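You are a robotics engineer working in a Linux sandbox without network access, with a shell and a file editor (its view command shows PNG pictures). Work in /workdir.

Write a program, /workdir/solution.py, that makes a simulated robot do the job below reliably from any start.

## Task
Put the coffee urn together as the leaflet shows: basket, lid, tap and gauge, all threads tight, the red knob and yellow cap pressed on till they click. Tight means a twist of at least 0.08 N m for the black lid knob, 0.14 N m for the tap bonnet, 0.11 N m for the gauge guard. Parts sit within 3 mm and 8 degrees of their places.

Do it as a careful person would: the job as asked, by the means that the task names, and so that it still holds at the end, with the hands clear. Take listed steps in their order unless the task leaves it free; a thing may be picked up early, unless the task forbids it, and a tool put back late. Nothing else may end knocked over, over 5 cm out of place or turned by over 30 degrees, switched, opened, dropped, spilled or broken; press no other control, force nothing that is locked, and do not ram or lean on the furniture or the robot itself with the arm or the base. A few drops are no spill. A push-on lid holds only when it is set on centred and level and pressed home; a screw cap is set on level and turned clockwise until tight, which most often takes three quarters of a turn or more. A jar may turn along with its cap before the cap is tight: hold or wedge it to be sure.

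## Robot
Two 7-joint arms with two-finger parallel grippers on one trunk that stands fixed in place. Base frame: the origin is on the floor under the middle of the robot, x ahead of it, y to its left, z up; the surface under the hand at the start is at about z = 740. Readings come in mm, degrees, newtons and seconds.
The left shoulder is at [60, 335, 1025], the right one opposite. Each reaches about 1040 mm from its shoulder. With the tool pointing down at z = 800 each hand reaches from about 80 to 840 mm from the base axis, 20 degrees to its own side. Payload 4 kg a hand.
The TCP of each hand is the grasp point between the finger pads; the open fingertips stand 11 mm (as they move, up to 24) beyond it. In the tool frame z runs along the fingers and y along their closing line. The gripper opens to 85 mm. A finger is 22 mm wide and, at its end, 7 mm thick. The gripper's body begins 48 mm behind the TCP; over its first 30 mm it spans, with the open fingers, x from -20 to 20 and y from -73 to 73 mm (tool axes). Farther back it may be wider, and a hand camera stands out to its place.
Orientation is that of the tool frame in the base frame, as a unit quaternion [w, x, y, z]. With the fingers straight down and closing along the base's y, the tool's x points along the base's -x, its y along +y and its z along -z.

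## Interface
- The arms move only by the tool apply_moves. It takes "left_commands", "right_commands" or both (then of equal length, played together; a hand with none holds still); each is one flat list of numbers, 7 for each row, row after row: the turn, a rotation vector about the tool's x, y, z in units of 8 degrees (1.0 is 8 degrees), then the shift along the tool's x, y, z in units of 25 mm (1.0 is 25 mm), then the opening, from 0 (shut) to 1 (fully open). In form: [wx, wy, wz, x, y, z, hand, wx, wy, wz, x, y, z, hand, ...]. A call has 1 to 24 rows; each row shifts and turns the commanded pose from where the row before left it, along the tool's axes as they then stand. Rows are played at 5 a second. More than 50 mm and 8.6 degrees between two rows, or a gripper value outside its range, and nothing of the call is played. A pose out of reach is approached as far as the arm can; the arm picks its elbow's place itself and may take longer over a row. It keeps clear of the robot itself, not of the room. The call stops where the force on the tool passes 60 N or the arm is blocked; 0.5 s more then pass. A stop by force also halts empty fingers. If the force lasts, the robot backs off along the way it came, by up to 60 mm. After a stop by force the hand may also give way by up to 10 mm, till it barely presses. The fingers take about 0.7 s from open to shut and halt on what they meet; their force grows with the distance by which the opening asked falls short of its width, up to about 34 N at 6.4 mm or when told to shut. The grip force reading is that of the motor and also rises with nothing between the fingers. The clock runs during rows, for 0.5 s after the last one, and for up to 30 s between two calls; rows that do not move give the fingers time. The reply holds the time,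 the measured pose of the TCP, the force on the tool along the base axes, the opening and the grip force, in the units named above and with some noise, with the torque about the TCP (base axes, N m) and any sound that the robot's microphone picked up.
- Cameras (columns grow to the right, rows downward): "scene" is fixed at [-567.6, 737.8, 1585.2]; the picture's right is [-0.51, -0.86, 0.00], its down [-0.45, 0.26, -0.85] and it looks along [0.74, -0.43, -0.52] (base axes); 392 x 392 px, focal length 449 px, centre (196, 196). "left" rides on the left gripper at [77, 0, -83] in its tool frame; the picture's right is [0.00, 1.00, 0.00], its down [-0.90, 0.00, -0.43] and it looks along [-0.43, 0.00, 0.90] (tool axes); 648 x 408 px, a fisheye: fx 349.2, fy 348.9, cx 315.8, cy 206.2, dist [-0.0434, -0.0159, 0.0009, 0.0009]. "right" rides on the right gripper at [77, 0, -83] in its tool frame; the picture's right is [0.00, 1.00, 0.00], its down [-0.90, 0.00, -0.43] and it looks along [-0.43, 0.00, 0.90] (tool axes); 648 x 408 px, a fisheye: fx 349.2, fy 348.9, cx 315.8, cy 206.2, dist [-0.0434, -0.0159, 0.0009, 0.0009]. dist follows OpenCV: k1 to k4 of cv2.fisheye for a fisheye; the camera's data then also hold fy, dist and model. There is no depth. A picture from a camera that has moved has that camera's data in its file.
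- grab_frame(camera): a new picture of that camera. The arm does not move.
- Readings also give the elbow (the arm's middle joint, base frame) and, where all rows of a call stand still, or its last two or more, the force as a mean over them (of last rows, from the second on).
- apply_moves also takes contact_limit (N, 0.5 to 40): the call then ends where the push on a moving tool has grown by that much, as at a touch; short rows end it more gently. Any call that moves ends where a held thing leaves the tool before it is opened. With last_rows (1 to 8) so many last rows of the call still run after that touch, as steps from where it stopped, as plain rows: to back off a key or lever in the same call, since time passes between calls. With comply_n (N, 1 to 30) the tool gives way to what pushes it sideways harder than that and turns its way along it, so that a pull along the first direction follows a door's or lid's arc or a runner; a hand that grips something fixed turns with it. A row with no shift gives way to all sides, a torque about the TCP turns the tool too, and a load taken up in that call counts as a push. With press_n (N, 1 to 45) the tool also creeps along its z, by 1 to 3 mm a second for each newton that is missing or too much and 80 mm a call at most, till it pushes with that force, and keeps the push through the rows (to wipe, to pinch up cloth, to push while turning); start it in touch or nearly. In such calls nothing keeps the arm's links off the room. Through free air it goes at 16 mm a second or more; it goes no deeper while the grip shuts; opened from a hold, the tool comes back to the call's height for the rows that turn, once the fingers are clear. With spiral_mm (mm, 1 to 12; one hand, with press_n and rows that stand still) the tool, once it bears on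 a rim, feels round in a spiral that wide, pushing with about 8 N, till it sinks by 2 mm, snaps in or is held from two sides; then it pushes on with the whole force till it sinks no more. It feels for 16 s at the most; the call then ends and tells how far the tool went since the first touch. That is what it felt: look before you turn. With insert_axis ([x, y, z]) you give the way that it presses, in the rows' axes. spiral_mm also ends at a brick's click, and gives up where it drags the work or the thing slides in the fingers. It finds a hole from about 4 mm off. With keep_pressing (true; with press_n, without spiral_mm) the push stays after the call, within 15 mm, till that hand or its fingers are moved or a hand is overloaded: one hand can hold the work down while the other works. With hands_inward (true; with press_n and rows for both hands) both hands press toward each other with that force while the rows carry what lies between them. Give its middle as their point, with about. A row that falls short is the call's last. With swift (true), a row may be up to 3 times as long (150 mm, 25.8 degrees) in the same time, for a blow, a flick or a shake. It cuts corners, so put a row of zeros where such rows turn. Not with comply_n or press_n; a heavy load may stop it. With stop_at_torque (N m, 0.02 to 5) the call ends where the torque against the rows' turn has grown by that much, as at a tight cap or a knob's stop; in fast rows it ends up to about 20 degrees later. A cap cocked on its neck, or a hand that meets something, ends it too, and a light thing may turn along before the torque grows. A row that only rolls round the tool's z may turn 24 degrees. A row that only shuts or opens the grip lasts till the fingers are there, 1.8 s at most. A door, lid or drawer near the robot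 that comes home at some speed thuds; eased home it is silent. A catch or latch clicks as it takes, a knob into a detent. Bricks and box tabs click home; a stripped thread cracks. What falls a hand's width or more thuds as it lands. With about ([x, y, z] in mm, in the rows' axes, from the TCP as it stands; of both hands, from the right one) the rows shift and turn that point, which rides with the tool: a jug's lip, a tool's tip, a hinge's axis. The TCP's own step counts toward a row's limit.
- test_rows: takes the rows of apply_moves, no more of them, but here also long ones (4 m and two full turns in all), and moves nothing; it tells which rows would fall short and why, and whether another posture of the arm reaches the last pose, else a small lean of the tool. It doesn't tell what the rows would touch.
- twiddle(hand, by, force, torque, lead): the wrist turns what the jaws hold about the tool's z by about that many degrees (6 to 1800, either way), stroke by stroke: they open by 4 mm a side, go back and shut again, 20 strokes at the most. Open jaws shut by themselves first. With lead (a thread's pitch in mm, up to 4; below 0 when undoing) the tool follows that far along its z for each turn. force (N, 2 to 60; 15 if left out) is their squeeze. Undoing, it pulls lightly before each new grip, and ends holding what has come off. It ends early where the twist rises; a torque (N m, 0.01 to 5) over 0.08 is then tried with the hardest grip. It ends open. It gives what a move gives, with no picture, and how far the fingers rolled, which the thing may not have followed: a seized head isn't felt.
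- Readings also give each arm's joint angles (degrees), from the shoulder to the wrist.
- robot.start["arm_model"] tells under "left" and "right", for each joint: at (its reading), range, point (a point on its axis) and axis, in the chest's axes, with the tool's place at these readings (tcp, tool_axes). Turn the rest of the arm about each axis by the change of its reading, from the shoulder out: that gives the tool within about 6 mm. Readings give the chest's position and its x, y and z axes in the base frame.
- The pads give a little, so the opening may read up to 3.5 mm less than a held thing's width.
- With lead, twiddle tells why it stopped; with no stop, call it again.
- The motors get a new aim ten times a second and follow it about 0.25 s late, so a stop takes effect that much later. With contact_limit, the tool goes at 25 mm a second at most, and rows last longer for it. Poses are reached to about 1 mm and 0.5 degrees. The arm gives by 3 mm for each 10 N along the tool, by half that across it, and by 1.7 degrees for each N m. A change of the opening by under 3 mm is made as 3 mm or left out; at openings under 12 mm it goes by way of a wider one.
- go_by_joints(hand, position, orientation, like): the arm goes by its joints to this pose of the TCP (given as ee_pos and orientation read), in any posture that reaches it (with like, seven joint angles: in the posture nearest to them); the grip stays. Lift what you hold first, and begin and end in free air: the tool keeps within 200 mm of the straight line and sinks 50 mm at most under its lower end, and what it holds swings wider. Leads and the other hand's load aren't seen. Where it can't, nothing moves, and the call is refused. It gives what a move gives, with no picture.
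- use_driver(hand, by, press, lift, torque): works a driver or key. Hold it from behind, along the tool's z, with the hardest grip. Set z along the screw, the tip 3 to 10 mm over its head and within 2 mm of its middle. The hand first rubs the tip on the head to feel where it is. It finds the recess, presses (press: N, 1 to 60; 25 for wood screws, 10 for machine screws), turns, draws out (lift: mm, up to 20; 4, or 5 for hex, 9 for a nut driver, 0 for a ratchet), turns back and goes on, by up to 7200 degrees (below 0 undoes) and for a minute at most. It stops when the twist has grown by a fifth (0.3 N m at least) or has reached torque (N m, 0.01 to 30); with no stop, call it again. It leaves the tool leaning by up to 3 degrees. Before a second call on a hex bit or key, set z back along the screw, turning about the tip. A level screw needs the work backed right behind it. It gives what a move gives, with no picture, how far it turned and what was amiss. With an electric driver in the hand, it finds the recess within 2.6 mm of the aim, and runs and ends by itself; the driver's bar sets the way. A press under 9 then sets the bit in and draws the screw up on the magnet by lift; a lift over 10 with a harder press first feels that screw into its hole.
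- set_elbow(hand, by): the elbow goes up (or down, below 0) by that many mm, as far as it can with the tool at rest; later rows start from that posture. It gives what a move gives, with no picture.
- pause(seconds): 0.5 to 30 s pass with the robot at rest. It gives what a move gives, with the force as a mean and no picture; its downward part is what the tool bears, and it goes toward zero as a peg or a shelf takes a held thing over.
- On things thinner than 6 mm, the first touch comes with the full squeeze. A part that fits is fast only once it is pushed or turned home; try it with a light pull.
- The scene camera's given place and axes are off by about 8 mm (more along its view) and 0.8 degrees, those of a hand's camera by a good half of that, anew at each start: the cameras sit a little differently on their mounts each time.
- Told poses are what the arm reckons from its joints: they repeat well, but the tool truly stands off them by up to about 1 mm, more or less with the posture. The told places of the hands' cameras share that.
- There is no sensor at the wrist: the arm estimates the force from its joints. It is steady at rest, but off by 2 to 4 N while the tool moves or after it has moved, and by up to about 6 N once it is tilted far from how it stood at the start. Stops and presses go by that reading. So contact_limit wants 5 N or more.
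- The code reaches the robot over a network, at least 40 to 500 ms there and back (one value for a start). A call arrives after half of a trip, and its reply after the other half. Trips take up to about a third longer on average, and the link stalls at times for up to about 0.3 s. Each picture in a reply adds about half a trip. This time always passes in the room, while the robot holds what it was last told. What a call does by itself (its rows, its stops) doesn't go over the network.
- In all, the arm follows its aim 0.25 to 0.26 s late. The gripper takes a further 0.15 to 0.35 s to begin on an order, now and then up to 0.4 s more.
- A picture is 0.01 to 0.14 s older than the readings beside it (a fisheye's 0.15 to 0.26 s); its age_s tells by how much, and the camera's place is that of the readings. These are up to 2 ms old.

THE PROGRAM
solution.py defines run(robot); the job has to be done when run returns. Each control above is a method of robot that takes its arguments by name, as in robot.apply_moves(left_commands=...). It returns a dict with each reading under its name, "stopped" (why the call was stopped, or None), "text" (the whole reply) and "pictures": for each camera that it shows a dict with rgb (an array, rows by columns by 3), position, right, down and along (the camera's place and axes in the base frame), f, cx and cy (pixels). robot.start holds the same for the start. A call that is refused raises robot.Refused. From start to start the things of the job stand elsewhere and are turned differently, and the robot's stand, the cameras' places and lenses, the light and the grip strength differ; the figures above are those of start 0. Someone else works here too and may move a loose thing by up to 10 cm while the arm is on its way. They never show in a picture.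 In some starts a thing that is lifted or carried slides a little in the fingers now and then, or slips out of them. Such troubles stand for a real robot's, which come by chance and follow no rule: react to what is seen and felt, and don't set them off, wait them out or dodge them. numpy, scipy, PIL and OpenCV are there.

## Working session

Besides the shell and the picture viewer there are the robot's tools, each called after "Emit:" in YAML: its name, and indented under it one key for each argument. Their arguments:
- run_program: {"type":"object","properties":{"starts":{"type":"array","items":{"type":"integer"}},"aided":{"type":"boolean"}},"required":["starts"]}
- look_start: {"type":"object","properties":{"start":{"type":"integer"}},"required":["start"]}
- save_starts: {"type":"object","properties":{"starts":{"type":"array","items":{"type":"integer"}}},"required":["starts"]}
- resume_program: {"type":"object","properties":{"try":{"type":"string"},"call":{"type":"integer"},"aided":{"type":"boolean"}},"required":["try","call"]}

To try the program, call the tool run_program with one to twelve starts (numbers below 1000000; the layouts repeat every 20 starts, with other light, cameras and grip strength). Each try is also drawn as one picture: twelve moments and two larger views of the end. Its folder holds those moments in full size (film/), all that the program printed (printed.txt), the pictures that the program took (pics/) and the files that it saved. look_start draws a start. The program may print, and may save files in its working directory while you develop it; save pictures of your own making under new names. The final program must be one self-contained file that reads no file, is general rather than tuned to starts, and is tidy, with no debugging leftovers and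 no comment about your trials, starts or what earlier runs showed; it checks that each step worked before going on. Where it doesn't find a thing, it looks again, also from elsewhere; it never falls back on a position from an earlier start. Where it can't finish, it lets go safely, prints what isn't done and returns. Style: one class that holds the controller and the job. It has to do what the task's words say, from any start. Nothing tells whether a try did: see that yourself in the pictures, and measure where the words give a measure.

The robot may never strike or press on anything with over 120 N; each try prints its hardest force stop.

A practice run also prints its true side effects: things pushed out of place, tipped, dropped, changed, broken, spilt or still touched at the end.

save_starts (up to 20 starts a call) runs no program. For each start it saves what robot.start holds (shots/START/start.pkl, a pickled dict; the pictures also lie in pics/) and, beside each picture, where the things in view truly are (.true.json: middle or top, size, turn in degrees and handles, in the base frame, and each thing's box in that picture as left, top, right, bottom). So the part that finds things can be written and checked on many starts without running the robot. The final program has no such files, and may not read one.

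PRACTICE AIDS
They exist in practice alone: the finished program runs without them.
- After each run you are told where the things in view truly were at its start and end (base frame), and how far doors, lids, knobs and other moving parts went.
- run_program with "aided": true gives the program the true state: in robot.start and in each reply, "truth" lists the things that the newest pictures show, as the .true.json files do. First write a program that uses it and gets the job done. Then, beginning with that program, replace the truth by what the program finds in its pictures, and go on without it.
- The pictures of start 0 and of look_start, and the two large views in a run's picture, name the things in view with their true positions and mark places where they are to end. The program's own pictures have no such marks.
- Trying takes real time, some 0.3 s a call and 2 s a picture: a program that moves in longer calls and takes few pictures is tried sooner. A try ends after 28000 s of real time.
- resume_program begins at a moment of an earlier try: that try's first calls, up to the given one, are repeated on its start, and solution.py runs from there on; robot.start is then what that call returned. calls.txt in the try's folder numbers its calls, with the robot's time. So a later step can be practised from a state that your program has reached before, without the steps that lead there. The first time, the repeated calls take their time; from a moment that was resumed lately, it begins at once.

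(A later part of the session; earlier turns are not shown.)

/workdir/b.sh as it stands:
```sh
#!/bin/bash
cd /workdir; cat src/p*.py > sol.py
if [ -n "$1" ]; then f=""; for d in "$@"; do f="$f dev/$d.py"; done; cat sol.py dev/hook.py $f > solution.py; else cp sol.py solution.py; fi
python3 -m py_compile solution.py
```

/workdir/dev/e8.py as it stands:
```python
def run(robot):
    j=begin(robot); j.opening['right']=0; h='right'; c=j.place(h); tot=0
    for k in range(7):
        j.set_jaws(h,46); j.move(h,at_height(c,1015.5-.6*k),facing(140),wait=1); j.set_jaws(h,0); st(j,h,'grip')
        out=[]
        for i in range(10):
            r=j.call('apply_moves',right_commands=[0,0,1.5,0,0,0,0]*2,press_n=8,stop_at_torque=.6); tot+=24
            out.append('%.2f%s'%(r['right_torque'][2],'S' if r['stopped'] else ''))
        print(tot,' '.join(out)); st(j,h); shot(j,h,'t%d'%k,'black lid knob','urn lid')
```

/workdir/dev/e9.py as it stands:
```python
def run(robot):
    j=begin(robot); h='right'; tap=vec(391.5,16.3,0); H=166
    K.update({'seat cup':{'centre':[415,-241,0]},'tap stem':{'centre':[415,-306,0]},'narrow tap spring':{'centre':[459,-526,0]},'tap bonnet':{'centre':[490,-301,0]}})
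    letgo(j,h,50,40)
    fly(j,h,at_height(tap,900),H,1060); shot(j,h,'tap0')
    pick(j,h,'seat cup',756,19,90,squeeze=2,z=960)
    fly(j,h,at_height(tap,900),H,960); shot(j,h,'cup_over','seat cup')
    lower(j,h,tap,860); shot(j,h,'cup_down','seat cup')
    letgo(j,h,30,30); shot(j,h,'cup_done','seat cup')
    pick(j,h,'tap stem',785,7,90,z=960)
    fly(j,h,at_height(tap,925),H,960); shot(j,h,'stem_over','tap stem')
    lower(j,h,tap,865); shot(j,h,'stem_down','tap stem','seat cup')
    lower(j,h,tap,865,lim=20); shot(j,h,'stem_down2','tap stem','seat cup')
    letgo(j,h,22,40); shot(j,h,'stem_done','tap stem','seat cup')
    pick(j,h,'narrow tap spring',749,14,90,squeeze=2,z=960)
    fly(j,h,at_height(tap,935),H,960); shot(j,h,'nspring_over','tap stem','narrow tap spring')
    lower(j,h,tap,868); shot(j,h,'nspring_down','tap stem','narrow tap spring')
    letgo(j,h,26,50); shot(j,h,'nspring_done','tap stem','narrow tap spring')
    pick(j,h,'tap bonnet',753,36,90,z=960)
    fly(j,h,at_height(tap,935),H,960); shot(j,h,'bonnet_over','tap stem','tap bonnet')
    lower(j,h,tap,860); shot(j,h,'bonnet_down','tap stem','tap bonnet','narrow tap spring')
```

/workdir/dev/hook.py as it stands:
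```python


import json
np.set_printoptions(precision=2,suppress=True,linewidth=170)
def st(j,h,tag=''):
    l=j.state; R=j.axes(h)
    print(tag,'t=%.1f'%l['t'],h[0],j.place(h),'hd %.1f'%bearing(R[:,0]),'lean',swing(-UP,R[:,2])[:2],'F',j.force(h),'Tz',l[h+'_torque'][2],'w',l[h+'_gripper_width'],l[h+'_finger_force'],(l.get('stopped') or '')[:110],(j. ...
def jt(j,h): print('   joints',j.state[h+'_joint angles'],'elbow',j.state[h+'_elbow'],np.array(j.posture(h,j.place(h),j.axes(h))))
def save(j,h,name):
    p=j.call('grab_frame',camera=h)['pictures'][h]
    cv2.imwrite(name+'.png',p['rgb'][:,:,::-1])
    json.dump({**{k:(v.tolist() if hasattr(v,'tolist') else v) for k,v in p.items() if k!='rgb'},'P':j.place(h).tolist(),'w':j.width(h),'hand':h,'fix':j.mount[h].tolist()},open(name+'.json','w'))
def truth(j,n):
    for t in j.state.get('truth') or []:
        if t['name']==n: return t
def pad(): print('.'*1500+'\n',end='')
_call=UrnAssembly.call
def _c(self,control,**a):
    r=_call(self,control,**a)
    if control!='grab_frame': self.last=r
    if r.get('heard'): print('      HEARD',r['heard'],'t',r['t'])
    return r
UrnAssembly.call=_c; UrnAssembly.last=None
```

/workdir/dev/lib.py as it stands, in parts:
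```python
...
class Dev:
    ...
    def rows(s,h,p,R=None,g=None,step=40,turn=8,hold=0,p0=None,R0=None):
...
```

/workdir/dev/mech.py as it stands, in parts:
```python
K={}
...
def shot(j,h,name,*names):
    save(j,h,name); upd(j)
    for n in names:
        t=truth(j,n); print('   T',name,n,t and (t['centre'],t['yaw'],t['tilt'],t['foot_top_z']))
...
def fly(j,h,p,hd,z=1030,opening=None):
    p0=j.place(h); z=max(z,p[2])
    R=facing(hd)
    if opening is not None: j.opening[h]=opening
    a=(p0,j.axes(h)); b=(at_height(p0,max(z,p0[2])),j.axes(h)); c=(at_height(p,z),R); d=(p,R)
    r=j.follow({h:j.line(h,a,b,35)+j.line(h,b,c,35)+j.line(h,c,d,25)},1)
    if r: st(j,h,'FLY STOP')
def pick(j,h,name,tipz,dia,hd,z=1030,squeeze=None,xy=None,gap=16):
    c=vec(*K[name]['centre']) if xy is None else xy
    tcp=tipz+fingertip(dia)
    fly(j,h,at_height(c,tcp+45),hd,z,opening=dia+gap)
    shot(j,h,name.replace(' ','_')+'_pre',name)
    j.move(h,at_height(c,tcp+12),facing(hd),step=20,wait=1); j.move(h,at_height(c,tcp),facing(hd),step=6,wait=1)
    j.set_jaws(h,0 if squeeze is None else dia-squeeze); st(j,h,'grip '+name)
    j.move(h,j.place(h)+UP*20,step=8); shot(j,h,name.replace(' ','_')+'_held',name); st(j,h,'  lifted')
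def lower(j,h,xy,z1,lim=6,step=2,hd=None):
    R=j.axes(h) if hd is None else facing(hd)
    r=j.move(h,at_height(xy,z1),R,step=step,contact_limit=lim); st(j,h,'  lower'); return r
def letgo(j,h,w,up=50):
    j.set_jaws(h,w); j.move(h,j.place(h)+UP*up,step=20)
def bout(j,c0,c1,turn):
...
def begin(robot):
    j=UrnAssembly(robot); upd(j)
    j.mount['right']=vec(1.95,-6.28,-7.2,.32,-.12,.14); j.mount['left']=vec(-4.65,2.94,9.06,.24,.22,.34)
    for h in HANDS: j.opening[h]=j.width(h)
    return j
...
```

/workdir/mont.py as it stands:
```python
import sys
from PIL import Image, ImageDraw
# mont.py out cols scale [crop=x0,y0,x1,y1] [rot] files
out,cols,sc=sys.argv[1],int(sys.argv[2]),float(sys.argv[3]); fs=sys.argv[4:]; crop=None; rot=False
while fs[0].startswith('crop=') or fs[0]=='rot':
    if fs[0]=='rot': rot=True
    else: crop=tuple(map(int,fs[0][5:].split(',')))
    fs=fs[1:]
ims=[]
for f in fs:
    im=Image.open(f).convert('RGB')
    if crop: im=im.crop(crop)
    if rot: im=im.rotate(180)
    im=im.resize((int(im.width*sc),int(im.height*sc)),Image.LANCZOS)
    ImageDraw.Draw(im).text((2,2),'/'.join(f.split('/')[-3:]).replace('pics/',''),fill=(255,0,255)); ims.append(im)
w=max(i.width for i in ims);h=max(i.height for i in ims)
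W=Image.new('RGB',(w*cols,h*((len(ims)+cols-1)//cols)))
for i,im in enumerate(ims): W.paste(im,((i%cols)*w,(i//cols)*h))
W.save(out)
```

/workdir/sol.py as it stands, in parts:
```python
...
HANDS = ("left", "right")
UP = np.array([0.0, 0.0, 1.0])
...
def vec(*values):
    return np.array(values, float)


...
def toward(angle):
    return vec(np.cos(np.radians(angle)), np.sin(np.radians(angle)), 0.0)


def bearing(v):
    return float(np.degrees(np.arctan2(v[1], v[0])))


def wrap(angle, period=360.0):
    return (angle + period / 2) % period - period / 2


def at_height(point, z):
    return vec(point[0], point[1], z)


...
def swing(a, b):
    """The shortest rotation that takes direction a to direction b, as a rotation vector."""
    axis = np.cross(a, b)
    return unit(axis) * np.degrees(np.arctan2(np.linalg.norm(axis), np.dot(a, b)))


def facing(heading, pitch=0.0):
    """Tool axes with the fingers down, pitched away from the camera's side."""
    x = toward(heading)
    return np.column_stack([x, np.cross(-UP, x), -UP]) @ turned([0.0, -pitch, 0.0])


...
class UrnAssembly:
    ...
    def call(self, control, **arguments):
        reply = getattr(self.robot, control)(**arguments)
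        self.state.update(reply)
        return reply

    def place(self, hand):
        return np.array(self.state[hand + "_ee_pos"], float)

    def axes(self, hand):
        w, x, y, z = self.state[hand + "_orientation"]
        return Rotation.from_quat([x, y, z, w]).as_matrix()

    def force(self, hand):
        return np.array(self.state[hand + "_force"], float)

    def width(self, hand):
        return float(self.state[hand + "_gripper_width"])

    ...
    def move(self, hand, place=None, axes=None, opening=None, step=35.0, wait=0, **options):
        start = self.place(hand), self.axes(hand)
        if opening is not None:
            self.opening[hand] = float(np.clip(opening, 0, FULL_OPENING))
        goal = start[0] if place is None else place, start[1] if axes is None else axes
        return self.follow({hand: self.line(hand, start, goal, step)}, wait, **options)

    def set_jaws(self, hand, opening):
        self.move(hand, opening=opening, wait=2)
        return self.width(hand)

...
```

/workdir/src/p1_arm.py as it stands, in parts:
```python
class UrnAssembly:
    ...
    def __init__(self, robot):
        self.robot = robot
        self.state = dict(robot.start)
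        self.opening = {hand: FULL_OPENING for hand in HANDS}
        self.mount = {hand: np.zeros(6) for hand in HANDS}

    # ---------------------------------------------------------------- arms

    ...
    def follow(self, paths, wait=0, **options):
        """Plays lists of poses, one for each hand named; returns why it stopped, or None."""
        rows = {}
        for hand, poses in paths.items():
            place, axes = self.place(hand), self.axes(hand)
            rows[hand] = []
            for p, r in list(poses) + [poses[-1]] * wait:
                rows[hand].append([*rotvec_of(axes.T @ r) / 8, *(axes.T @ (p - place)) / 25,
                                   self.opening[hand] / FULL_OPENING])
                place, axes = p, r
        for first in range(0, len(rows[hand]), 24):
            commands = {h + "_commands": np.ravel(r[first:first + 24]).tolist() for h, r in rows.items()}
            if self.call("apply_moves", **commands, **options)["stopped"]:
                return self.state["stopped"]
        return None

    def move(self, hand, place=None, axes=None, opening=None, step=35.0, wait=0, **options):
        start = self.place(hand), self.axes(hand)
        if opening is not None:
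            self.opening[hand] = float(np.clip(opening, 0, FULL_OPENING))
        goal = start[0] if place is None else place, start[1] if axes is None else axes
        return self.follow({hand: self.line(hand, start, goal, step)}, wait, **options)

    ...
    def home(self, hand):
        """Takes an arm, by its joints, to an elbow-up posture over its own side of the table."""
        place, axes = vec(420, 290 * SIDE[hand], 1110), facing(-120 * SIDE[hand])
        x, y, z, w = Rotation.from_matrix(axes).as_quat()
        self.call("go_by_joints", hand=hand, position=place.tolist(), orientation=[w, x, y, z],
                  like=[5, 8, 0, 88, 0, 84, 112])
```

View /workdir/tmp/a.png

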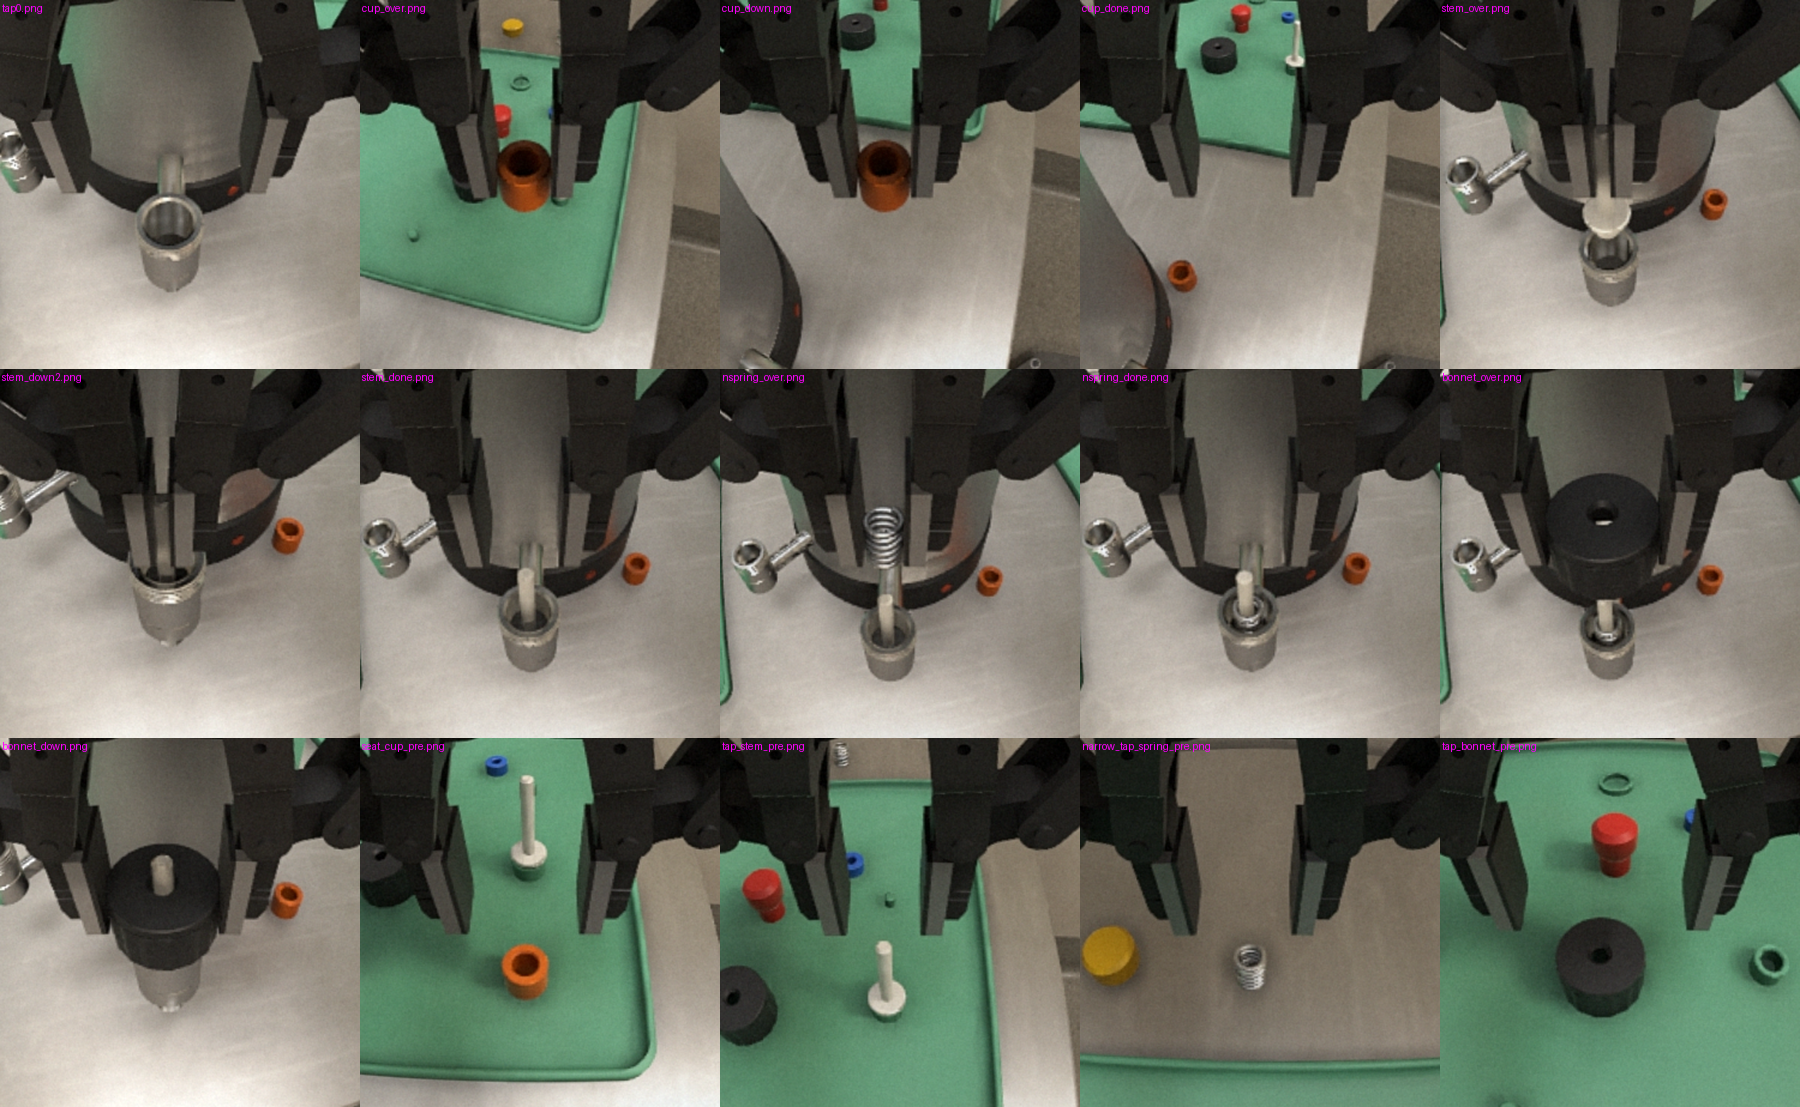

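```bash
cd /workdir && python3 - <<'E'
s=open('dev/e9.py').read()
s=s.replace("756,19,90,squeeze=2","756,19,90,squeeze=6").replace("749,14,90,squeeze=2","749,14,90,squeeze=4").replace("vec(391.5,16.3,0)","vec(390.7,16,0)")
s+='''    c=j.place(h); tot=0
    for k in range(3):
        out=[]
        for i in range(4):
            r=j.call('apply_moves',right_commands=[0,0,1.75,0,0,0,0]*2,press_n=10,stop_at_torque=.6); tot+=28
            out.append('%.2f%s'%(r['right_torque'][2],'S' if r['stopped'] else ''))
        print(tot,' '.join(out)); st(j,h); shot(j,h,'t%d'%k,'tap bonnet')
        z=j.place(h)[2]; j.set_jaws(h,45); j.move(h,at_height(tap,z),facing(186),wait=1); shot(j,h,'u%d'%k,'tap bonnet'); j.set_jaws(h,0); st(j,h,'grip')
'''
open('dev/e9.py','w').write(s)
E
./b.sh mech e9
```

```text
(no output)
```

Emit:
resume_program:
  try: "013_start1"
  call: 224
  aided: true

```text
start 1: the program ran to its end; ended at 541 s after 90 calls; force stops 0; side effects: cu bonnet is still touched; picture: runs/015_start1/film.png
truly, at the start (base frame, mm): coffee urn body middle [567.0, -45.0, 847.0], turned -100.0 degrees; pump tube middle [655.0, 190.0, 827.0], turned -89.0 degrees; wide basket spring middle [525.0, -241.0, 756.0], turned -90.0 degrees; coffee basket middle [475.0, 211.0, 769.0], turned -89.0 degrees; mesh filter middle [467.0, 355.0, 756.0], turned -89.0 degrees; water spreader middle [615.0, -276.0, 753.0], turned -90.0 degrees; urn lid middle [650.0, 322.0, 766.0], turned -13.0 degrees; seat cup middle [415.0, -241.0, 754.0], turned -90.0 degrees; tap stem middle [415.0, -306.0, 776.0], turned -90.0 degrees; narrow tap spring middle [459.0, -526.0, 750.0], turned -123.0 degrees; gauge seal middle [439.0, -398.0, 749.0], turned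 -156.0 degrees; gauge tube middle [640.0, -381.0, 807.0], turned -90.0 degrees; black lid knob middle [556.0, -458.0, 759.0], turned 20.0 degrees; tap bonnet middle [490.0, -301.0, 756.0], turned -90.0 degrees; red tap knob middle [485.0, -366.0, 760.0], turned -90.0 degrees; gauge guard middle [613.0, -437.0, 810.0], turned -172.0 degrees
truly, at the end (base frame, mm): coffee urn body middle [490.0, -7.0, 847.0], turned -105.0 degrees; urn lid middle [524.0, -17.0, 967.0], turned 107.0 degrees; tap stem middle [394.0, 18.0, 849.0], turned -15.0 degrees; gauge seal middle [439.0, -398.0, 749.0], turned -156.0 degrees; gauge tube middle [640.0, -381.0, 807.0], turned -90.0 degrees; black lid knob middle [524.0, -17.0, 991.0], turned 133.0 degrees; tap bonnet middle [393.0, 18.0, 851.0], turned 112.0 degrees; red tap knob middle [485.0, -366.0, 760.0], turned -90.0 degrees; gauge guard middle [613.0, -437.0, 810.0], turned -172.0 degrees; gauge cap middle [522.0, -531.0, 750.0], turned 8.0 degrees; urn lid tray middle [563.0, 281.0, 746.0], turned -89.0 degrees; urn tap tray middle [525.0, -341.0, 755.0], turned -90.0 degrees
16.0, 849.0], -14.0, 0, [818.0, 880.0])
   T nspring_done narrow tap spring ([391.0, 16.0, 843.0], -42.0, 0, [833.0, 853.0])
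   T tap_bonnet_pre tap bonnet ([490.0, -301.0, 756.0], -90.0, 0, [745.0, 768.0])
grip tap bonnet t=488.3 r [ 489.9 -301.1  776.4] hd 89.8 lean [ 0.08 -0.24] F [-0.9 -0.1  3.1] Tz 0.14 w 36.0 34.9  
   T tap_bonnet_held tap bonnet ([489.0, -301.0, 776.0], -90.0, 0, [764.0, 787.0])
  lifted t=489.5 r [ 489.6 -301.5  795.9] hd 89.8 lean [ 0.08 -0.41] F [ 0.4  0.8 -0.6] Tz -0.08 w 36.0 35.7  
   T bonnet_over tap stem ([391.0, 16.0, 849.0], -14.0, 0, [818.0, 880.0])
   T bonnet_over tap bonnet ([389.0, 16.0, 915.0], -14.0, 0, [903.0, 926.0])
  lower t=501.8 r [389.9  16.3 872.6] hd 166.2 lean [0.03 0.23] F [-1.  -0.2  2.1] Tz 0.1 w 36.0 35.1 stopped in row 9 (right hand): the force on the tool changed by as much as was asked; the commanded pose now l 
   T bonnet_down tap stem ([390.0, 16.0, 849.0], -14.0, 0, [818.0, 880.0])
   T bonnet_down tap bonnet ([390.0, 16.0, 853.0], -14.0, 0, [841.0, 864.0])
   T bonnet_down narrow tap spring None
112 0.14 0.19 0.16S 0.01S
 t=507.1 r [391.   21.3 871.4] hd 92.2 lean [-3.12 -2.09] F [ 1.4  3.5 -0.3] Tz 0.01 w 35.7 35.0 stopped in row 2 (right hand): the torque grew by the amount asked; the commanded pose is now the measured one 
   T t0 tap bonnet ([391.0, 17.0, 852.0], -79.0, 0, [841.0, 864.0])
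   T u0 tap bonnet ([391.0, 17.0, 852.0], -79.0, 0, [841.0, 864.0])
grip t=514.8 r [391.3  16.8 872.2] hd -173.7 lean [0.34 0.13] F [-1.   3.2  2.3] Tz -0.01 w 36.0 34.8  
224 0.03 -0.18 0.36 0.05S
 t=520.0 r [391.   20.5 871. ] hd 96.6 lean [-1.76 -1.81] F [-3.4  4.4 -0.6] Tz 0.05 w 35.3 31.9 stopped in row 2 (right hand): the torque grew by the amount asked; the commanded pose is now the measured one 
   T t1 tap bonnet ([391.0, 17.0, 852.0], -160.0, 0, [840.0, 863.0])
   T u1 tap bonnet ([391.0, 17.0, 852.0], -160.0, 0, [840.0, 863.0])
grip t=527.4 r [391.8  16.5 871.2] hd -174.2 lean [0.34 0.13] F [ 0.4 -1.7  0.6] Tz -0.07 w 34.6 34.4  
336 0.08 -0.15 0.05S 0.07S
 t=532.9 r [393.7  19.9 870.3] hd 97.1 lean [-2.42 -1.53] F [5.1 4.2 2.1] Tz 0.07 w 34.6 34.6 stopped in row 2 (right hand): the torque grew by the amount asked; the commanded pose is now the measured one 
   T t2 tap bonnet ([393.0, 19.0, 851.0], 113.0, 0, [840.0, 863.0])
   T u2 tap bonnet ([393.0, 19.0, 851.0], 113.0, 0, [840.0, 863.0])
grip t=540.5 r [388.9  17.7 871.3] hd -173.8 lean [0.45 0.25] F [-1.6  4.2  1.1] Tz 0.04 w 34.6 35.4
```

```bash
cd /workdir/runs/015_start1 && cut -c1-150 printed.txt | grep -v '_pre\|_held\|lifted' | head -28; tail -1 calls.txt
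```

```text
grip seat cup t=410.7 r [ 414.9 -241.1  780.5] hd 90.0 lean [ 0.24 -0.41] F [ 0.7 -0.1  1.5] Tz -0.07 w 15.0 7.0  
   T cup_over seat cup ([391.0, 15.0, 873.0], -14.0, 2, [863.0, 882.0])
  lower t=421.2 r [391.3  16.3 868.3] hd 165.9 lean [-0.2   0.26] F [-1.4  0.3  1.4] Tz 0.07 w 15.0 6.2 stopped in row 19 (right hand): the force on t
   T cup_down seat cup ([390.0, 16.0, 843.0], -14.0, 5, [833.0, 852.0])
   T cup_done seat cup ([390.0, 17.0, 821.0], -14.0, 0, [812.0, 830.0])
grip tap stem t=433.3 r [ 415.5 -305.9  808.8] hd 90.0 lean [-0.32 -0.16] F [0.4 2.1 1.7] Tz 0.11 w 5.9 32.5  
   T stem_over tap stem ([391.0, 16.0, 891.0], -14.0, 0, [860.0, 922.0])
  lower t=444.6 r [391.5  16.4 881. ] hd 165.9 lean [0.01 0.11] F [-0.5  1.7  2.9] Tz 0.04 w 5.9 33.5 stopped in row 24 (right hand): the force on the
   T stem_down tap stem ([391.0, 16.0, 848.0], -14.0, 1, [817.0, 880.0])
   T stem_down seat cup None
  lower t=447.2 r [391.5  16.7 880.6] hd 165.9 lean [-0.1   0.13] F [-0.2  0.1  4.1] Tz -0.04 w 5.9 32.8 stopped in row 9 (right hand): the force on t
   T stem_down2 tap stem ([391.0, 17.0, 848.0], -14.0, 1, [817.0, 879.0])
   T stem_down2 seat cup None
   T stem_done tap stem ([391.0, 17.0, 849.0], -14.0, 0, [818.0, 880.0])
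   T stem_done seat cup None
grip narrow tap spring t=461.1 r [ 459.6 -525.8  773. ] hd 89.8 lean [-0.   -0.16] F [-0.5  0.   2.5] Tz 0.12 w 13.3 17.8  
   T nspring_over tap stem ([391.0, 17.0, 849.0], -14.0, 0, [818.0, 880.0])
   T nspring_over narrow tap spring ([391.0, 15.0, 912.0], -46.0, 0, [902.0, 922.0])
  lower t=476.2 r [390.7  16.  868.1] hd 165.9 lean [ 0.11 -0.01] F [-2.7 -0.9  5.5] Tz 0.14 w 13.3 17.8  
   T nspring_down tap stem ([391.0, 16.0, 849.0], -14.0, 0, [818.0, 880.0])
   T nspring_down narrow tap spring ([391.0, 16.0, 845.0], -46.0, 0, [835.0, 855.0])
   T nspring_done tap stem ([391.0, 16.0, 849.0], -14.0, 0, [818.0, 880.0])
   T nspring_done narrow tap spring ([391.0, 16.0, 843.0], -42.0, 0, [833.0, 853.0])
grip tap bonnet t=488.3 r [ 489.9 -301.1  776.4] hd 89.8 lean [ 0.08 -0.24] F [-0.9 -0.1  3.1] Tz 0.14 w 36.0 34.9  
   T bonnet_over tap stem ([391.0, 16.0, 849.0], -14.0, 0, [818.0, 880.0])
   T bonnet_over tap bonnet ([389.0, 16.0, 915.0], -14.0, 0, [903.0, 926.0])
  lower t=501.8 r [389.9  16.3 872.6] hd 166.2 lean [0.03 0.23] F [-1.  -0.2  2.1] Tz 0.1 w 36.0 35.1 stopped in row 9 (right hand): the force on the 
   T bonnet_down tap stem ([390.0, 16.0, 849.0], -14.0, 0, [818.0, 880.0])
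314 540.5 s apply_moves
```

```bash
cd /workdir
cat > dev/e10.py <<'E'
def run(robot):
    j=begin(robot); h='right'; tap=vec(393,18.5,0); tot=233
    for k in range(16):
        j.opening[h]=44; j.move(h,wait=2); j.move(h,at_height(tap,871-.3*k),facing(196),wait=1); j.set_jaws(h,0)
        r=j.call('apply_moves',right_commands=[0,0,9/8,0,0,0,0]*8,press_n=6,stop_at_torque=.35)
        tot+=wrap(196-bearing(j.axes(h)[:,0])); save(j,h,'t'); t=truth(j,'tap bonnet')
        print('%d'%tot,'Tz',r['right_torque'][2],'STOP' if r['stopped'] else '',j.place(h),j.width(h),t['centre'],t['yaw'])
        if r['stopped']: break
E
./b.sh mech e10
```

```text
(no output)
```

Emit:
resume_program:
  try: "015_start1"
  call: 314
  aided: true

```text
start 1: the program ran to its end; ended at 677 s after 75 calls; force stops 0; side effects: cu bonnet is still touched; picture: runs/016_start1/film.png
truly, at the start (base frame, mm): coffee urn body middle [567.0, -45.0, 847.0], turned -100.0 degrees; pump tube middle [655.0, 190.0, 827.0], turned -89.0 degrees; wide basket spring middle [525.0, -241.0, 756.0], turned -90.0 degrees; coffee basket middle [475.0, 211.0, 769.0], turned -89.0 degrees; mesh filter middle [467.0, 355.0, 756.0], turned -89.0 degrees; water spreader middle [615.0, -276.0, 753.0], turned -90.0 degrees; urn lid middle [650.0, 322.0, 766.0], turned -13.0 degrees; seat cup middle [415.0, -241.0, 754.0], turned -90.0 degrees; tap stem middle [415.0, -306.0, 776.0], turned -90.0 degrees; narrow tap spring middle [459.0, -526.0, 750.0], turned -123.0 degrees; gauge seal middle [439.0, -398.0, 749.0], turned -156.0 degrees; gauge tube middle [640.0, -381.0, 807.0], turned -90.0 degrees; black lid knob middle [556.0, -458.0, 759.0], turned 20.0 degrees; tap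 bonnet middle [490.0, -301.0, 756.0], turned -90.0 degrees; red tap knob middle [485.0, -366.0, 760.0], turned -90.0 degrees; gauge guard middle [613.0, -437.0, 810.0], turned -172.0 degrees
truly, at the end (base frame, mm): coffee urn body middle [488.0, -9.0, 847.0], turned -105.0 degrees; urn lid middle [524.0, -17.0, 967.0], turned 100.0 degrees; tap stem middle [392.0, 17.0, 849.0], turned -12.0 degrees; gauge seal middle [439.0, -398.0, 749.0], turned -156.0 degrees; gauge tube middle [640.0, -381.0, 807.0], turned -90.0 degrees; black lid knob middle [524.0, -17.0, 991.0], turned 126.0 degrees; tap bonnet middle [391.0, 17.0, 847.0], turned -9.0 degrees; red tap knob middle [485.0, -366.0, 760.0], turned -90.0 degrees; gauge guard middle [613.0, -437.0, 810.0], turned -172.0 degrees; gauge cap middle [522.0, -531.0, 750.0], turned 8.0 degrees; urn lid tray middle [563.0, 281.0, 746.0], turned -89.0 degrees; urn tap tray middle [525.0, -341.0, 755.0], turned -90.0 degrees
305 Tz 0.04  [393.6  24.  871.4] 36.0 [395.0, 21.0, 851.0] 36.0
376 Tz 0.02  [390.1  18.8 867.4] 34.6 [392.0, 14.0, 851.0] 20.0
449 Tz -0.04  [394.1  13.7 866.7] 36.0 [392.0, 14.0, 850.0] -52.0
521 Tz -0.04  [394.2  13.4 867.9] 35.7 [392.0, 14.0, 850.0] -124.0
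593 Tz -0.07  [394.1  18.3 868.1] 34.6 [392.0, 19.0, 850.0] -161.0
665 Tz -0.02  [393.2  19.8 867.8] 35.7 [392.0, 20.0, 849.0] 129.0
736 Tz -0.03  [392.6  20.5 865.7] 35.7 [392.0, 20.0, 849.0] 57.0
809 Tz 0.0  [392.8  20.6 865.5] 35.3 [392.0, 20.0, 849.0] -15.0
881 Tz -0.07  [392.3  21.1 866.5] 36.0 [392.0, 20.0, 848.0] -87.0
952 Tz 0.03  [392.5  20.5 866.6] 34.6 [392.0, 19.0, 848.0] -158.0
1024 Tz 0.01  [391.5  19.5 865.1] 34.6 [392.0, 18.0, 848.0] 169.0
1096 Tz -0.02  [392.4  16.8 865.6] 34.6 [391.0, 17.0, 848.0] 139.0
1168 Tz -0.13  [393.7  14.8 864.7] 36.0 [391.0, 17.0, 847.0] 67.0
1240 Tz 0.23  [394.   14.9 863.7] 35.7 [391.0, 17.0, 847.0] -5.0
1249 Tz -0.37 STOP [396.2  17.4 865.6] 34.6 [391.0, 17.0, 847.0] -9.0
```

```bash
cd /workdir && cat > dev/e10.py <<'E'
def run(robot):
    j=begin(robot); h='right'; tap=vec(393,18.5,0); tot=233
    def p(tag): print(tag,j.place(h),'hd %.0f'%bearing(j.axes(h)[:,0]),swing(-UP,j.axes(h)[:,2])[:2].round(1),j.force(h),j.width(h),np.round(j.state['right_joint angles'])[[0,2,4,6]])
    for k,o in enumerate(({},{'press_n':6})):
        j.opening[h]=44; j.move(h,wait=2); p('open'); j.move(h,at_height(tap,871),facing(196),wait=1); p('back'); j.set_jaws(h,0); p('shut')
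        for i in range(4):
            r=j.call('apply_moves',right_commands=[0,0,9/8,0,0,0,0]*2,**o); p('  r')
    j.opening[h]=44; j.move(h,wait=2); j.move(h,at_height(tap,1000),facing(196),wait=1); p('air')
    for i in range(4):
        r=j.call('apply_moves',right_commands=[0,0,9/8,0,0,0,.5]*2); p('  r')
E
./b.sh mech e10
```

```text
(no output)
```

Emit:
resume_program:
  try: "015_start1"
  call: 314

```text
start 1: the program ran to its end; ended at 568 s after 20 calls; force stops 0; side effects: none; picture: runs/017_start1/film.png
truly, at the start (base frame, mm): coffee urn body middle [567.0, -45.0, 847.0], turned -100.0 degrees; pump tube middle [655.0, 190.0, 827.0], turned -89.0 degrees; wide basket spring middle [525.0, -241.0, 756.0], turned -90.0 degrees; coffee basket middle [475.0, 211.0, 769.0], turned -89.0 degrees; mesh filter middle [467.0, 355.0, 756.0], turned -89.0 degrees; water spreader middle [615.0, -276.0, 753.0], turned -90.0 degrees; urn lid middle [650.0, 322.0, 766.0], turned -13.0 degrees; seat cup middle [415.0, -241.0, 754.0], turned -90.0 degrees; tap stem middle [415.0, -306.0, 776.0], turned -90.0 degrees; narrow tap spring middle [459.0, -526.0, 750.0], turned -123.0 degrees; gauge seal middle [439.0, -398.0, 749.0], turned -156.0 degrees; gauge tube middle [640.0, -381.0, 807.0], turned -90.0 degrees; black lid knob middle [556.0, -458.0, 759.0], turned 20.0 degrees; tap bonnet middle [490.0, -301.0, 756.0], turned -90.0 degrees; red tap knob middle [485.0, -366.0, 760.0], turned -90.0 degrees; gauge guard middle [613.0, -437.0, 810.0], turned -172.0 degrees
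truly, at the end (base frame, mm): coffee urn body middle [490.0, -7.0, 847.0], turned -105.0 degrees; urn lid middle [525.0, -17.0, 967.0], turned 101.0 degrees; tap stem middle [394.0, 19.0, 849.0], turned -13.0 degrees; gauge tube middle [640.0, -381.0, 807.0], turned -90.0 degrees; black lid knob middle [525.0, -17.0, 991.0], turned 127.0 degrees; tap bonnet middle [394.0, 19.0, 851.0], turned -37.0 degrees; red tap knob middle [485.0, -366.0, 760.0], turned -90.0 degrees; gauge guard middle [613.0, -437.0, 810.0], turned -172.0 degrees; gauge cap middle [522.0, -531.0, 750.0], turned 8.0 degrees; urn lid tray middle [563.0, 281.0, 746.0], turned -89.0 degrees
open [391.4  18.  873.2] hd 179 [-0.  -1.5] [0.2 0.6 0.4] 44.1 [ 23. -38.  30. 107.]
back [393.   19.3 871. ] hd -164 [0.1 0.4] [-1.2 -1.7  1.9] 44.1 [ 20. -43.  32. 123.]
shut [392.6  20.3 871.4] hd -164 [0.3 0.4] [-1.7  1.9  1.9] 36.0 [ 20. -43.  32. 123.]
  r [392.4  21.1 871.4] hd 178 [0.3 0.1] [3.3 2.8 2.5] 36.0 [ 22. -39.  29. 108.]
  r [392.1  22.  871.2] hd 161 [0.4 0.1] [-1.9  6.2  1.3] 36.0 [ 25. -34.  25.  93.]
  r [392.3  22.  871.1] hd 143 [0.3 0. ] [-0.3  6.2 -0.8] 36.0 [ 28. -30.  22.  78.]
  r [393.   21.8 870.8] hd 124 [0.4 0. ] [0.2 5.  2.1] 36.0 [ 30. -25.  18.  63.]
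open [393.   21.8 870.8] hd 124 [ 0.5 -0. ] [-0.9  0.3  2. ] 44.8 [ 30. -25.  18.  63.]
back [392.4  15.7 871.1] hd -164 [-0.5  0.3] [1.3 0.9 2.1] 44.8 [ 20. -44.  33. 122.]
shut [391.8  18.2 871.6] hd -164 [-0.2  0.3] [-1.   3.9  2.6] 35.3 [ 20. -44.  32. 122.]
  r [391.7  19.1 871.7] hd 178 [-0.1  0.1] [-1.3  2.7  6.8] 35.3 [ 22. -39.  29. 107.]
  r [391.9  20.2 871.6] hd 160 [0.1 0.1] [1.1 6.  3.9] 35.3 [ 25. -35.  26.  92.]
  r [392.3  20.6 871.5] hd 142 [ 0.2 -0.1] [0.1 8.6 3.9] 35.3 [ 27. -30.  22.  77.]
  r [393.   21.3 871.3] hd 124 [ 0.3 -0. ] [-1.7  6.4  5.5] 35.3 [ 30. -26.  18.  62.]
air [392.7  14.5 996.1] hd -164 [-0.7  0.4] [ 0.  -0.9  0.2] 44.4 [ 18. -48.  25. 128.]
  r [392.6  14.1 996.4] hd 177 [-0.6  0.2] [ 0.8  0.6 -0.5] 44.4 [ 20. -44.  22. 113.]
  r [392.8  14.3 996.5] hd 160 [-0.8  0.3] [-1.6  0.5  2. ] 44.4 [ 22. -39.  20.  97.]
  r [392.3  14.  996.3] hd 141 [-0.6  0.1] [-1.1  0.5  0.6] 44.4 [ 25. -35.  17.  81.]
  r [392.4  14.1 995.9] hd 124 [-0.5  0.3] [-0.8  0.9 -1.7] 44.4 [ 27. -30.  15.  65.]
```

```bash
cd /workdir
tail -1 runs/016_start1/calls.txt
python3 - <<'E'
s=open('/workdir/src/p1_arm.py').read()
s=s.replace("""        self.mount = {hand: np.zeros(6) for hand in HANDS}
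""","""        self.mount = {hand: np.zeros(6) for hand in HANDS}
        self.aim = {hand: (self.place(hand), self.axes(hand)) for hand in HANDS}
""")
s=s.replace("""            place, axes = self.place(hand), self.axes(hand)
            rows[hand] = []""","""            place, axes = self.aim[hand]
            self.aim[hand] = poses[-1]
            rows[hand] = []""")
s=s.replace("""                return self.state["stopped"]
        return None""","""                for hand in paths:
                    self.anchor(hand)
                return self.state["stopped"]
        return None

    def anchor(self, hand):
        \"\"\"Takes the measured pose for the commanded one.\"\"\"
        self.aim[hand] = self.place(hand), self.axes(hand)""")
s=s.replace("start = self.place(hand), self.axes(hand)\n        if opening","start = self.aim[hand]\n        if opening")
s=s.replace("""like=[5, 8, 0, 88, 0, 84, 112])""","""like=[5, 8, 0, 88, 0, 84, 112])
        self.anchor(hand)""")
open('/workdir/src/p1_arm.py','w').write(s)
s=open('/workdir/dev/mech.py').read()
s=s.replace("""    if r: st(j,h,'FLY STOP')""","""    if r: st(j,h,'FLY STOP')
    if np.linalg.norm(j.place(h)-p)>1.2: print('   settle',j.place(h)-p); j.anchor(h); j.move(h,p,R,wait=1)""").replace("p0=j.place(h); z=","p0=j.aim[h][0]; z=").replace("a=(p0,j.axes(h)); b=(at_height(p0,max(z,p0[2])),j.axes(h))","a=j.aim[h]; b=(at_height(p0,max(z,p0[2])),a[1])")
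s=s.replace("j.move(h,j.place(h)+UP*20,step=8)","j.move(h,j.aim[h][0]+UP*20,step=8)").replace("j.move(h,j.place(h)+UP*up,step=20)","j.move(h,j.aim[h][0]+UP*up,step=20)").replace("R=j.axes(h) if hd","R=j.aim[h][1] if hd")
s=s.replace("shot(j,h,name.replace(' ','_')+'_pre',name)","shot(j,h,name.replace(' ','_')+'_pre')").replace("shot(j,h,name.replace(' ','_')+'_held',name); st(j,h,'  lifted')","shot(j,h,name.replace(' ','_')+'_held')")
open('/workdir/dev/mech.py','w').write(s)
E
cat > dev/e11.py <<'E'
def press(j,h,n,rows=8,**o):
    r=j.call('apply_moves',**{h+'_commands':[0,0,0,0,0,0,j.opening[h]/85]*rows},press_n=n,**o); st(j,h,'press %d'%n); print('     ',{k:r[k] for k in r if not k.startswith(('left_','right_','chest','text','truth','pictures'))})
def run(robot):
    j=begin(robot); h='right'; H=165
    K.update({'red tap knob':{'centre':[485,-366,0]},'gauge seal':{'centre':[439,-398,0]},'gauge tube':{'centre':[640,-381,0]}})
    letgo(j,h,48,50); fly(j,h,vec(391,17,925),H,925); shot(j,h,'tap1','tap stem','coffee urn body','urn lid'); tap=vec(*K['tap stem']['centre']); c=vec(*K['urn lid']['centre'])
    g=c+116*toward(bearing(tap-c)-47); print(g)
    pick(j,h,'red tap knob',758,22,90,z=960)
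    fly(j,h,at_height(tap,925),H,960); shot(j,h,'red_over','tap stem','red tap knob')
    lower(j,h,tap,880); print(j.last['stopped']); shot(j,h,'red_down','red tap knob')
    for n in(10,20,30,40): press(j,h,n,5); shot(j,h,'red_p','red tap knob')
    letgo(j,h,36,50); shot(j,h,'red_done','red tap knob','tap stem')
    fly(j,h,at_height(g,890),118,960); shot(j,h,'gauge0')
    fly(j,h,vec(360,-100,960),118,960)
    pick(j,h,'gauge seal',748,15,90,squeeze=6,z=960)
    fly(j,h,vec(360,60,960),118,960)
    fly(j,h,at_height(g,880),118,960); shot(j,h,'seal_over','gauge seal')
    lower(j,h,g,845); shot(j,h,'seal_down','gauge seal')
    letgo(j,h,26,30); shot(j,h,'seal_done','gauge seal')
E
./b.sh mech e11
```

```text
389 676.8 s grab_frame
```

Emit:
resume_program:
  try: "016_start1"
  call: 389
  aided: true

```text
start 1: the program ran to its end; ended at 744 s after 47 calls; force stops 0; side effects: none; picture: runs/018_start1/film.png
truly, at the start (base frame, mm): coffee urn body middle [567.0, -45.0, 847.0], turned -100.0 degrees; pump tube middle [655.0, 190.0, 827.0], turned -89.0 degrees; wide basket spring middle [525.0, -241.0, 756.0], turned -90.0 degrees; coffee basket middle [475.0, 211.0, 769.0], turned -89.0 degrees; mesh filter middle [467.0, 355.0, 756.0], turned -89.0 degrees; water spreader middle [615.0, -276.0, 753.0], turned -90.0 degrees; urn lid middle [650.0, 322.0, 766.0], turned -13.0 degrees; seat cup middle [415.0, -241.0, 754.0], turned -90.0 degrees; tap stem middle [415.0, -306.0, 776.0], turned -90.0 degrees; narrow tap spring middle [459.0, -526.0, 750.0], turned -123.0 degrees; gauge seal middle [439.0, -398.0, 749.0], turned -156.0 degrees; gauge tube middle [640.0, -381.0, 807.0], turned -90.0 degrees; black lid knob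 middle [556.0, -458.0, 759.0], turned 20.0 degrees; tap bonnet middle [490.0, -301.0, 756.0], turned -90.0 degrees; red tap knob middle [485.0, -366.0, 760.0], turned -90.0 degrees; gauge guard middle [613.0, -437.0, 810.0], turned -172.0 degrees
truly, at the end (base frame, mm): coffee urn body middle [488.0, -9.0, 847.0], turned -105.0 degrees; urn lid middle [523.0, -18.0, 967.0], turned 100.0 degrees; tap stem middle [391.0, 17.0, 849.0], turned -14.0 degrees; gauge seal middle [467.0, 85.0, 828.0], turned -140.0 degrees; gauge tube middle [640.0, -381.0, 807.0], turned -90.0 degrees; tap bonnet middle [392.0, 17.0, 847.0], turned -9.0 degrees; red tap knob middle [391.0, 17.0, 883.0], turned -3.0 degrees; gauge guard middle [613.0, -437.0, 810.0], turned -172.0 degrees; gauge cap middle [522.0, -531.0, 750.0], turned 8.0 degrees; urn lid tray middle [563.0, 281.0, 746.0], turned -89.0 degrees
, 0, [818.0, 880.0])
   T red_over red tap knob ([391.0, 17.0, 906.0], -1.0, 0, [890.0, 921.0])
  lower t=701.9 r [392.   17.  903.7] hd 164.8 lean [-0.13 -0.1 ] F [ 0.3 -0.8  0.9] Tz -0.02 w 21.7 34.6 stopped in row 15 (right hand): the force on the tool changed by as much as was asked; the commanded pose now  
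stopped in row 15 (right hand): the force on the tool changed by as much as was asked; the commanded pose now lies on the row's line, as far along as the tool got
   T red_down red tap knob ([391.0, 17.0, 884.0], -1.0, 0, [869.0, 900.0])
press 10 t=703.8 r [391.8  17.7 901.9] hd 164.8 lean [-0.05 -0.34] F [-1.  -0.7  9.5] Tz 0.11 w 21.7 34.6  
      {'stopped': None, 't': 703.8, "right joints allow a turn about the tool's z of": [350.0, -110.0]}
   T red_p red tap knob ([391.0, 18.0, 883.0], -1.0, 0, [867.0, 898.0])
      HEARD snap t 705.6
press 20 t=705.6 r [391.9  17.6 901.6] hd 164.7 lean [-0.06 -0.45] F [-2.7 -3.  21.7] Tz 0.17 w 21.7 35.2  snap
      {'stopped': None, 't': 705.6, "right joints allow a turn about the tool's z of": [350.0, -110.0], 'heard': 'snap'}
   T red_p red tap knob ([392.0, 17.0, 882.0], -1.0, 0, [867.0, 898.0])
press 30 t=707.5 r [392.2  17.9 901.8] hd 164.8 lean [ 0.04 -0.58] F [-4.4 -4.1 30.2] Tz 0.18 w 21.7 35.0  
      {'stopped': None, 't': 707.5, "right joints allow a turn about the tool's z of": [350.0, -110.0]}
   T red_p red tap knob ([392.0, 18.0, 883.0], -1.0, 1, [867.0, 898.0])
press 40 t=709.3 r [393.4  18.1 893.3] hd 164.7 lean [ 0.12 -0.83] F [-4.8 -4.9 33.1] Tz 0.05 w 21.3 34.7  
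      {'stopped': None, 't': 709.3, "right joints allow a turn about the tool's z of": [350.0, -110.0]}
   T red_p red tap knob ([392.0, 18.0, 883.0], -3.0, 1, [867.0, 898.0])
   T red_done red tap knob ([391.0, 17.0, 883.0], -3.0, 0, [868.0, 899.0])
   T red_done tap stem ([391.0, 17.0, 849.0], -14.0, 0, [818.0, 880.0])
   settle [  2.55   0.01 -14.8 ]
   settle [  0.1  -0.9 -12. ]
grip gauge seal t=730.3 r [ 438.4 -397.8  771.5] hd 90.2 lean [0.16 0.  ] F [0.5 0.8 0.2] Tz 0.25 w 11.9 10.5  
   T seal_over gauge seal ([468.0, 85.0, 860.0], -129.0, 0, [856.0, 865.0])
  lower t=741.2 r [469.4  85.1 876.4] hd 118.0 lean [0.06 0.1 ] F [-0.7  0.4  1.5] Tz 0.07 w 11.9 10.6 stopped in row 6 (right hand): the force on the tool changed by as much as was asked; the commanded pose now l 
   T seal_down gauge seal ([469.0, 85.0, 856.0], -129.0, 0, [851.0, 860.0])
   T seal_done gauge seal ([467.0, 85.0, 828.0], -140.0, 15, [821.0, 836.0])
```

```bash
cd /workdir/runs/018_start1 && cut -c1-250 printed.txt | head -12; tail -1 calls.txt; python3 ../../mont.py ../../tmp/a.png 5 1.2 rot crop=170,100,470,408 tap1.png red_over.png red_down.png red_done.png gauge0.png gauge_seal_pre.png gauge_seal_held.png seal_over.png seal_down.png seal_done.png
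```

```text
   T tap1 tap stem ([392.0, 17.0, 849.0], -12.0, 0, [818.0, 880.0])
   T tap1 coffee urn body ([488.0, -9.0, 847.0], -105.0, 0, [740.0, 955.0])
   T tap1 urn lid ([524.0, -17.0, 967.0], 100.0, 0, [946.0, 989.0])
[468.55  84.89 967.  ]
   settle [3.1  1.3  0.04]
grip red tap knob t=692.1 r [ 484.9 -366.2  781.6] hd 89.8 lean [ 0. -0.] F [0.1 0.6 1. ] Tz -0.01 w 22.0 35.4  
   T red_over tap stem ([392.0, 17.0, 849.0], -12.0, 0, [818.0, 880.0])
   T red_over red tap knob ([391.0, 17.0, 906.0], -1.0, 0, [890.0, 921.0])
  lower t=701.9 r [392.   17.  903.7] hd 164.8 lean [-0.13 -0.1 ] F [ 0.3 -0.8  0.9] Tz -0.02 w 21.7 34.6 stopped in row 15 (right hand): the force on the tool changed by as much as was asked; the commanded pose now  
stopped in row 15 (right hand): the force on the tool changed by as much as was asked; the commanded pose now lies on the row's line, as far along as the tool got
   T red_down red tap knob ([391.0, 17.0, 884.0], -1.0, 0, [869.0, 900.0])
press 10 t=703.8 r [391.8  17.7 901.9] hd 164.8 lean [-0.05 -0.34] F [-1.  -0.7  9.5] Tz 0.11 w 21.7 34.6  
436 744.2 s grab_frame
```

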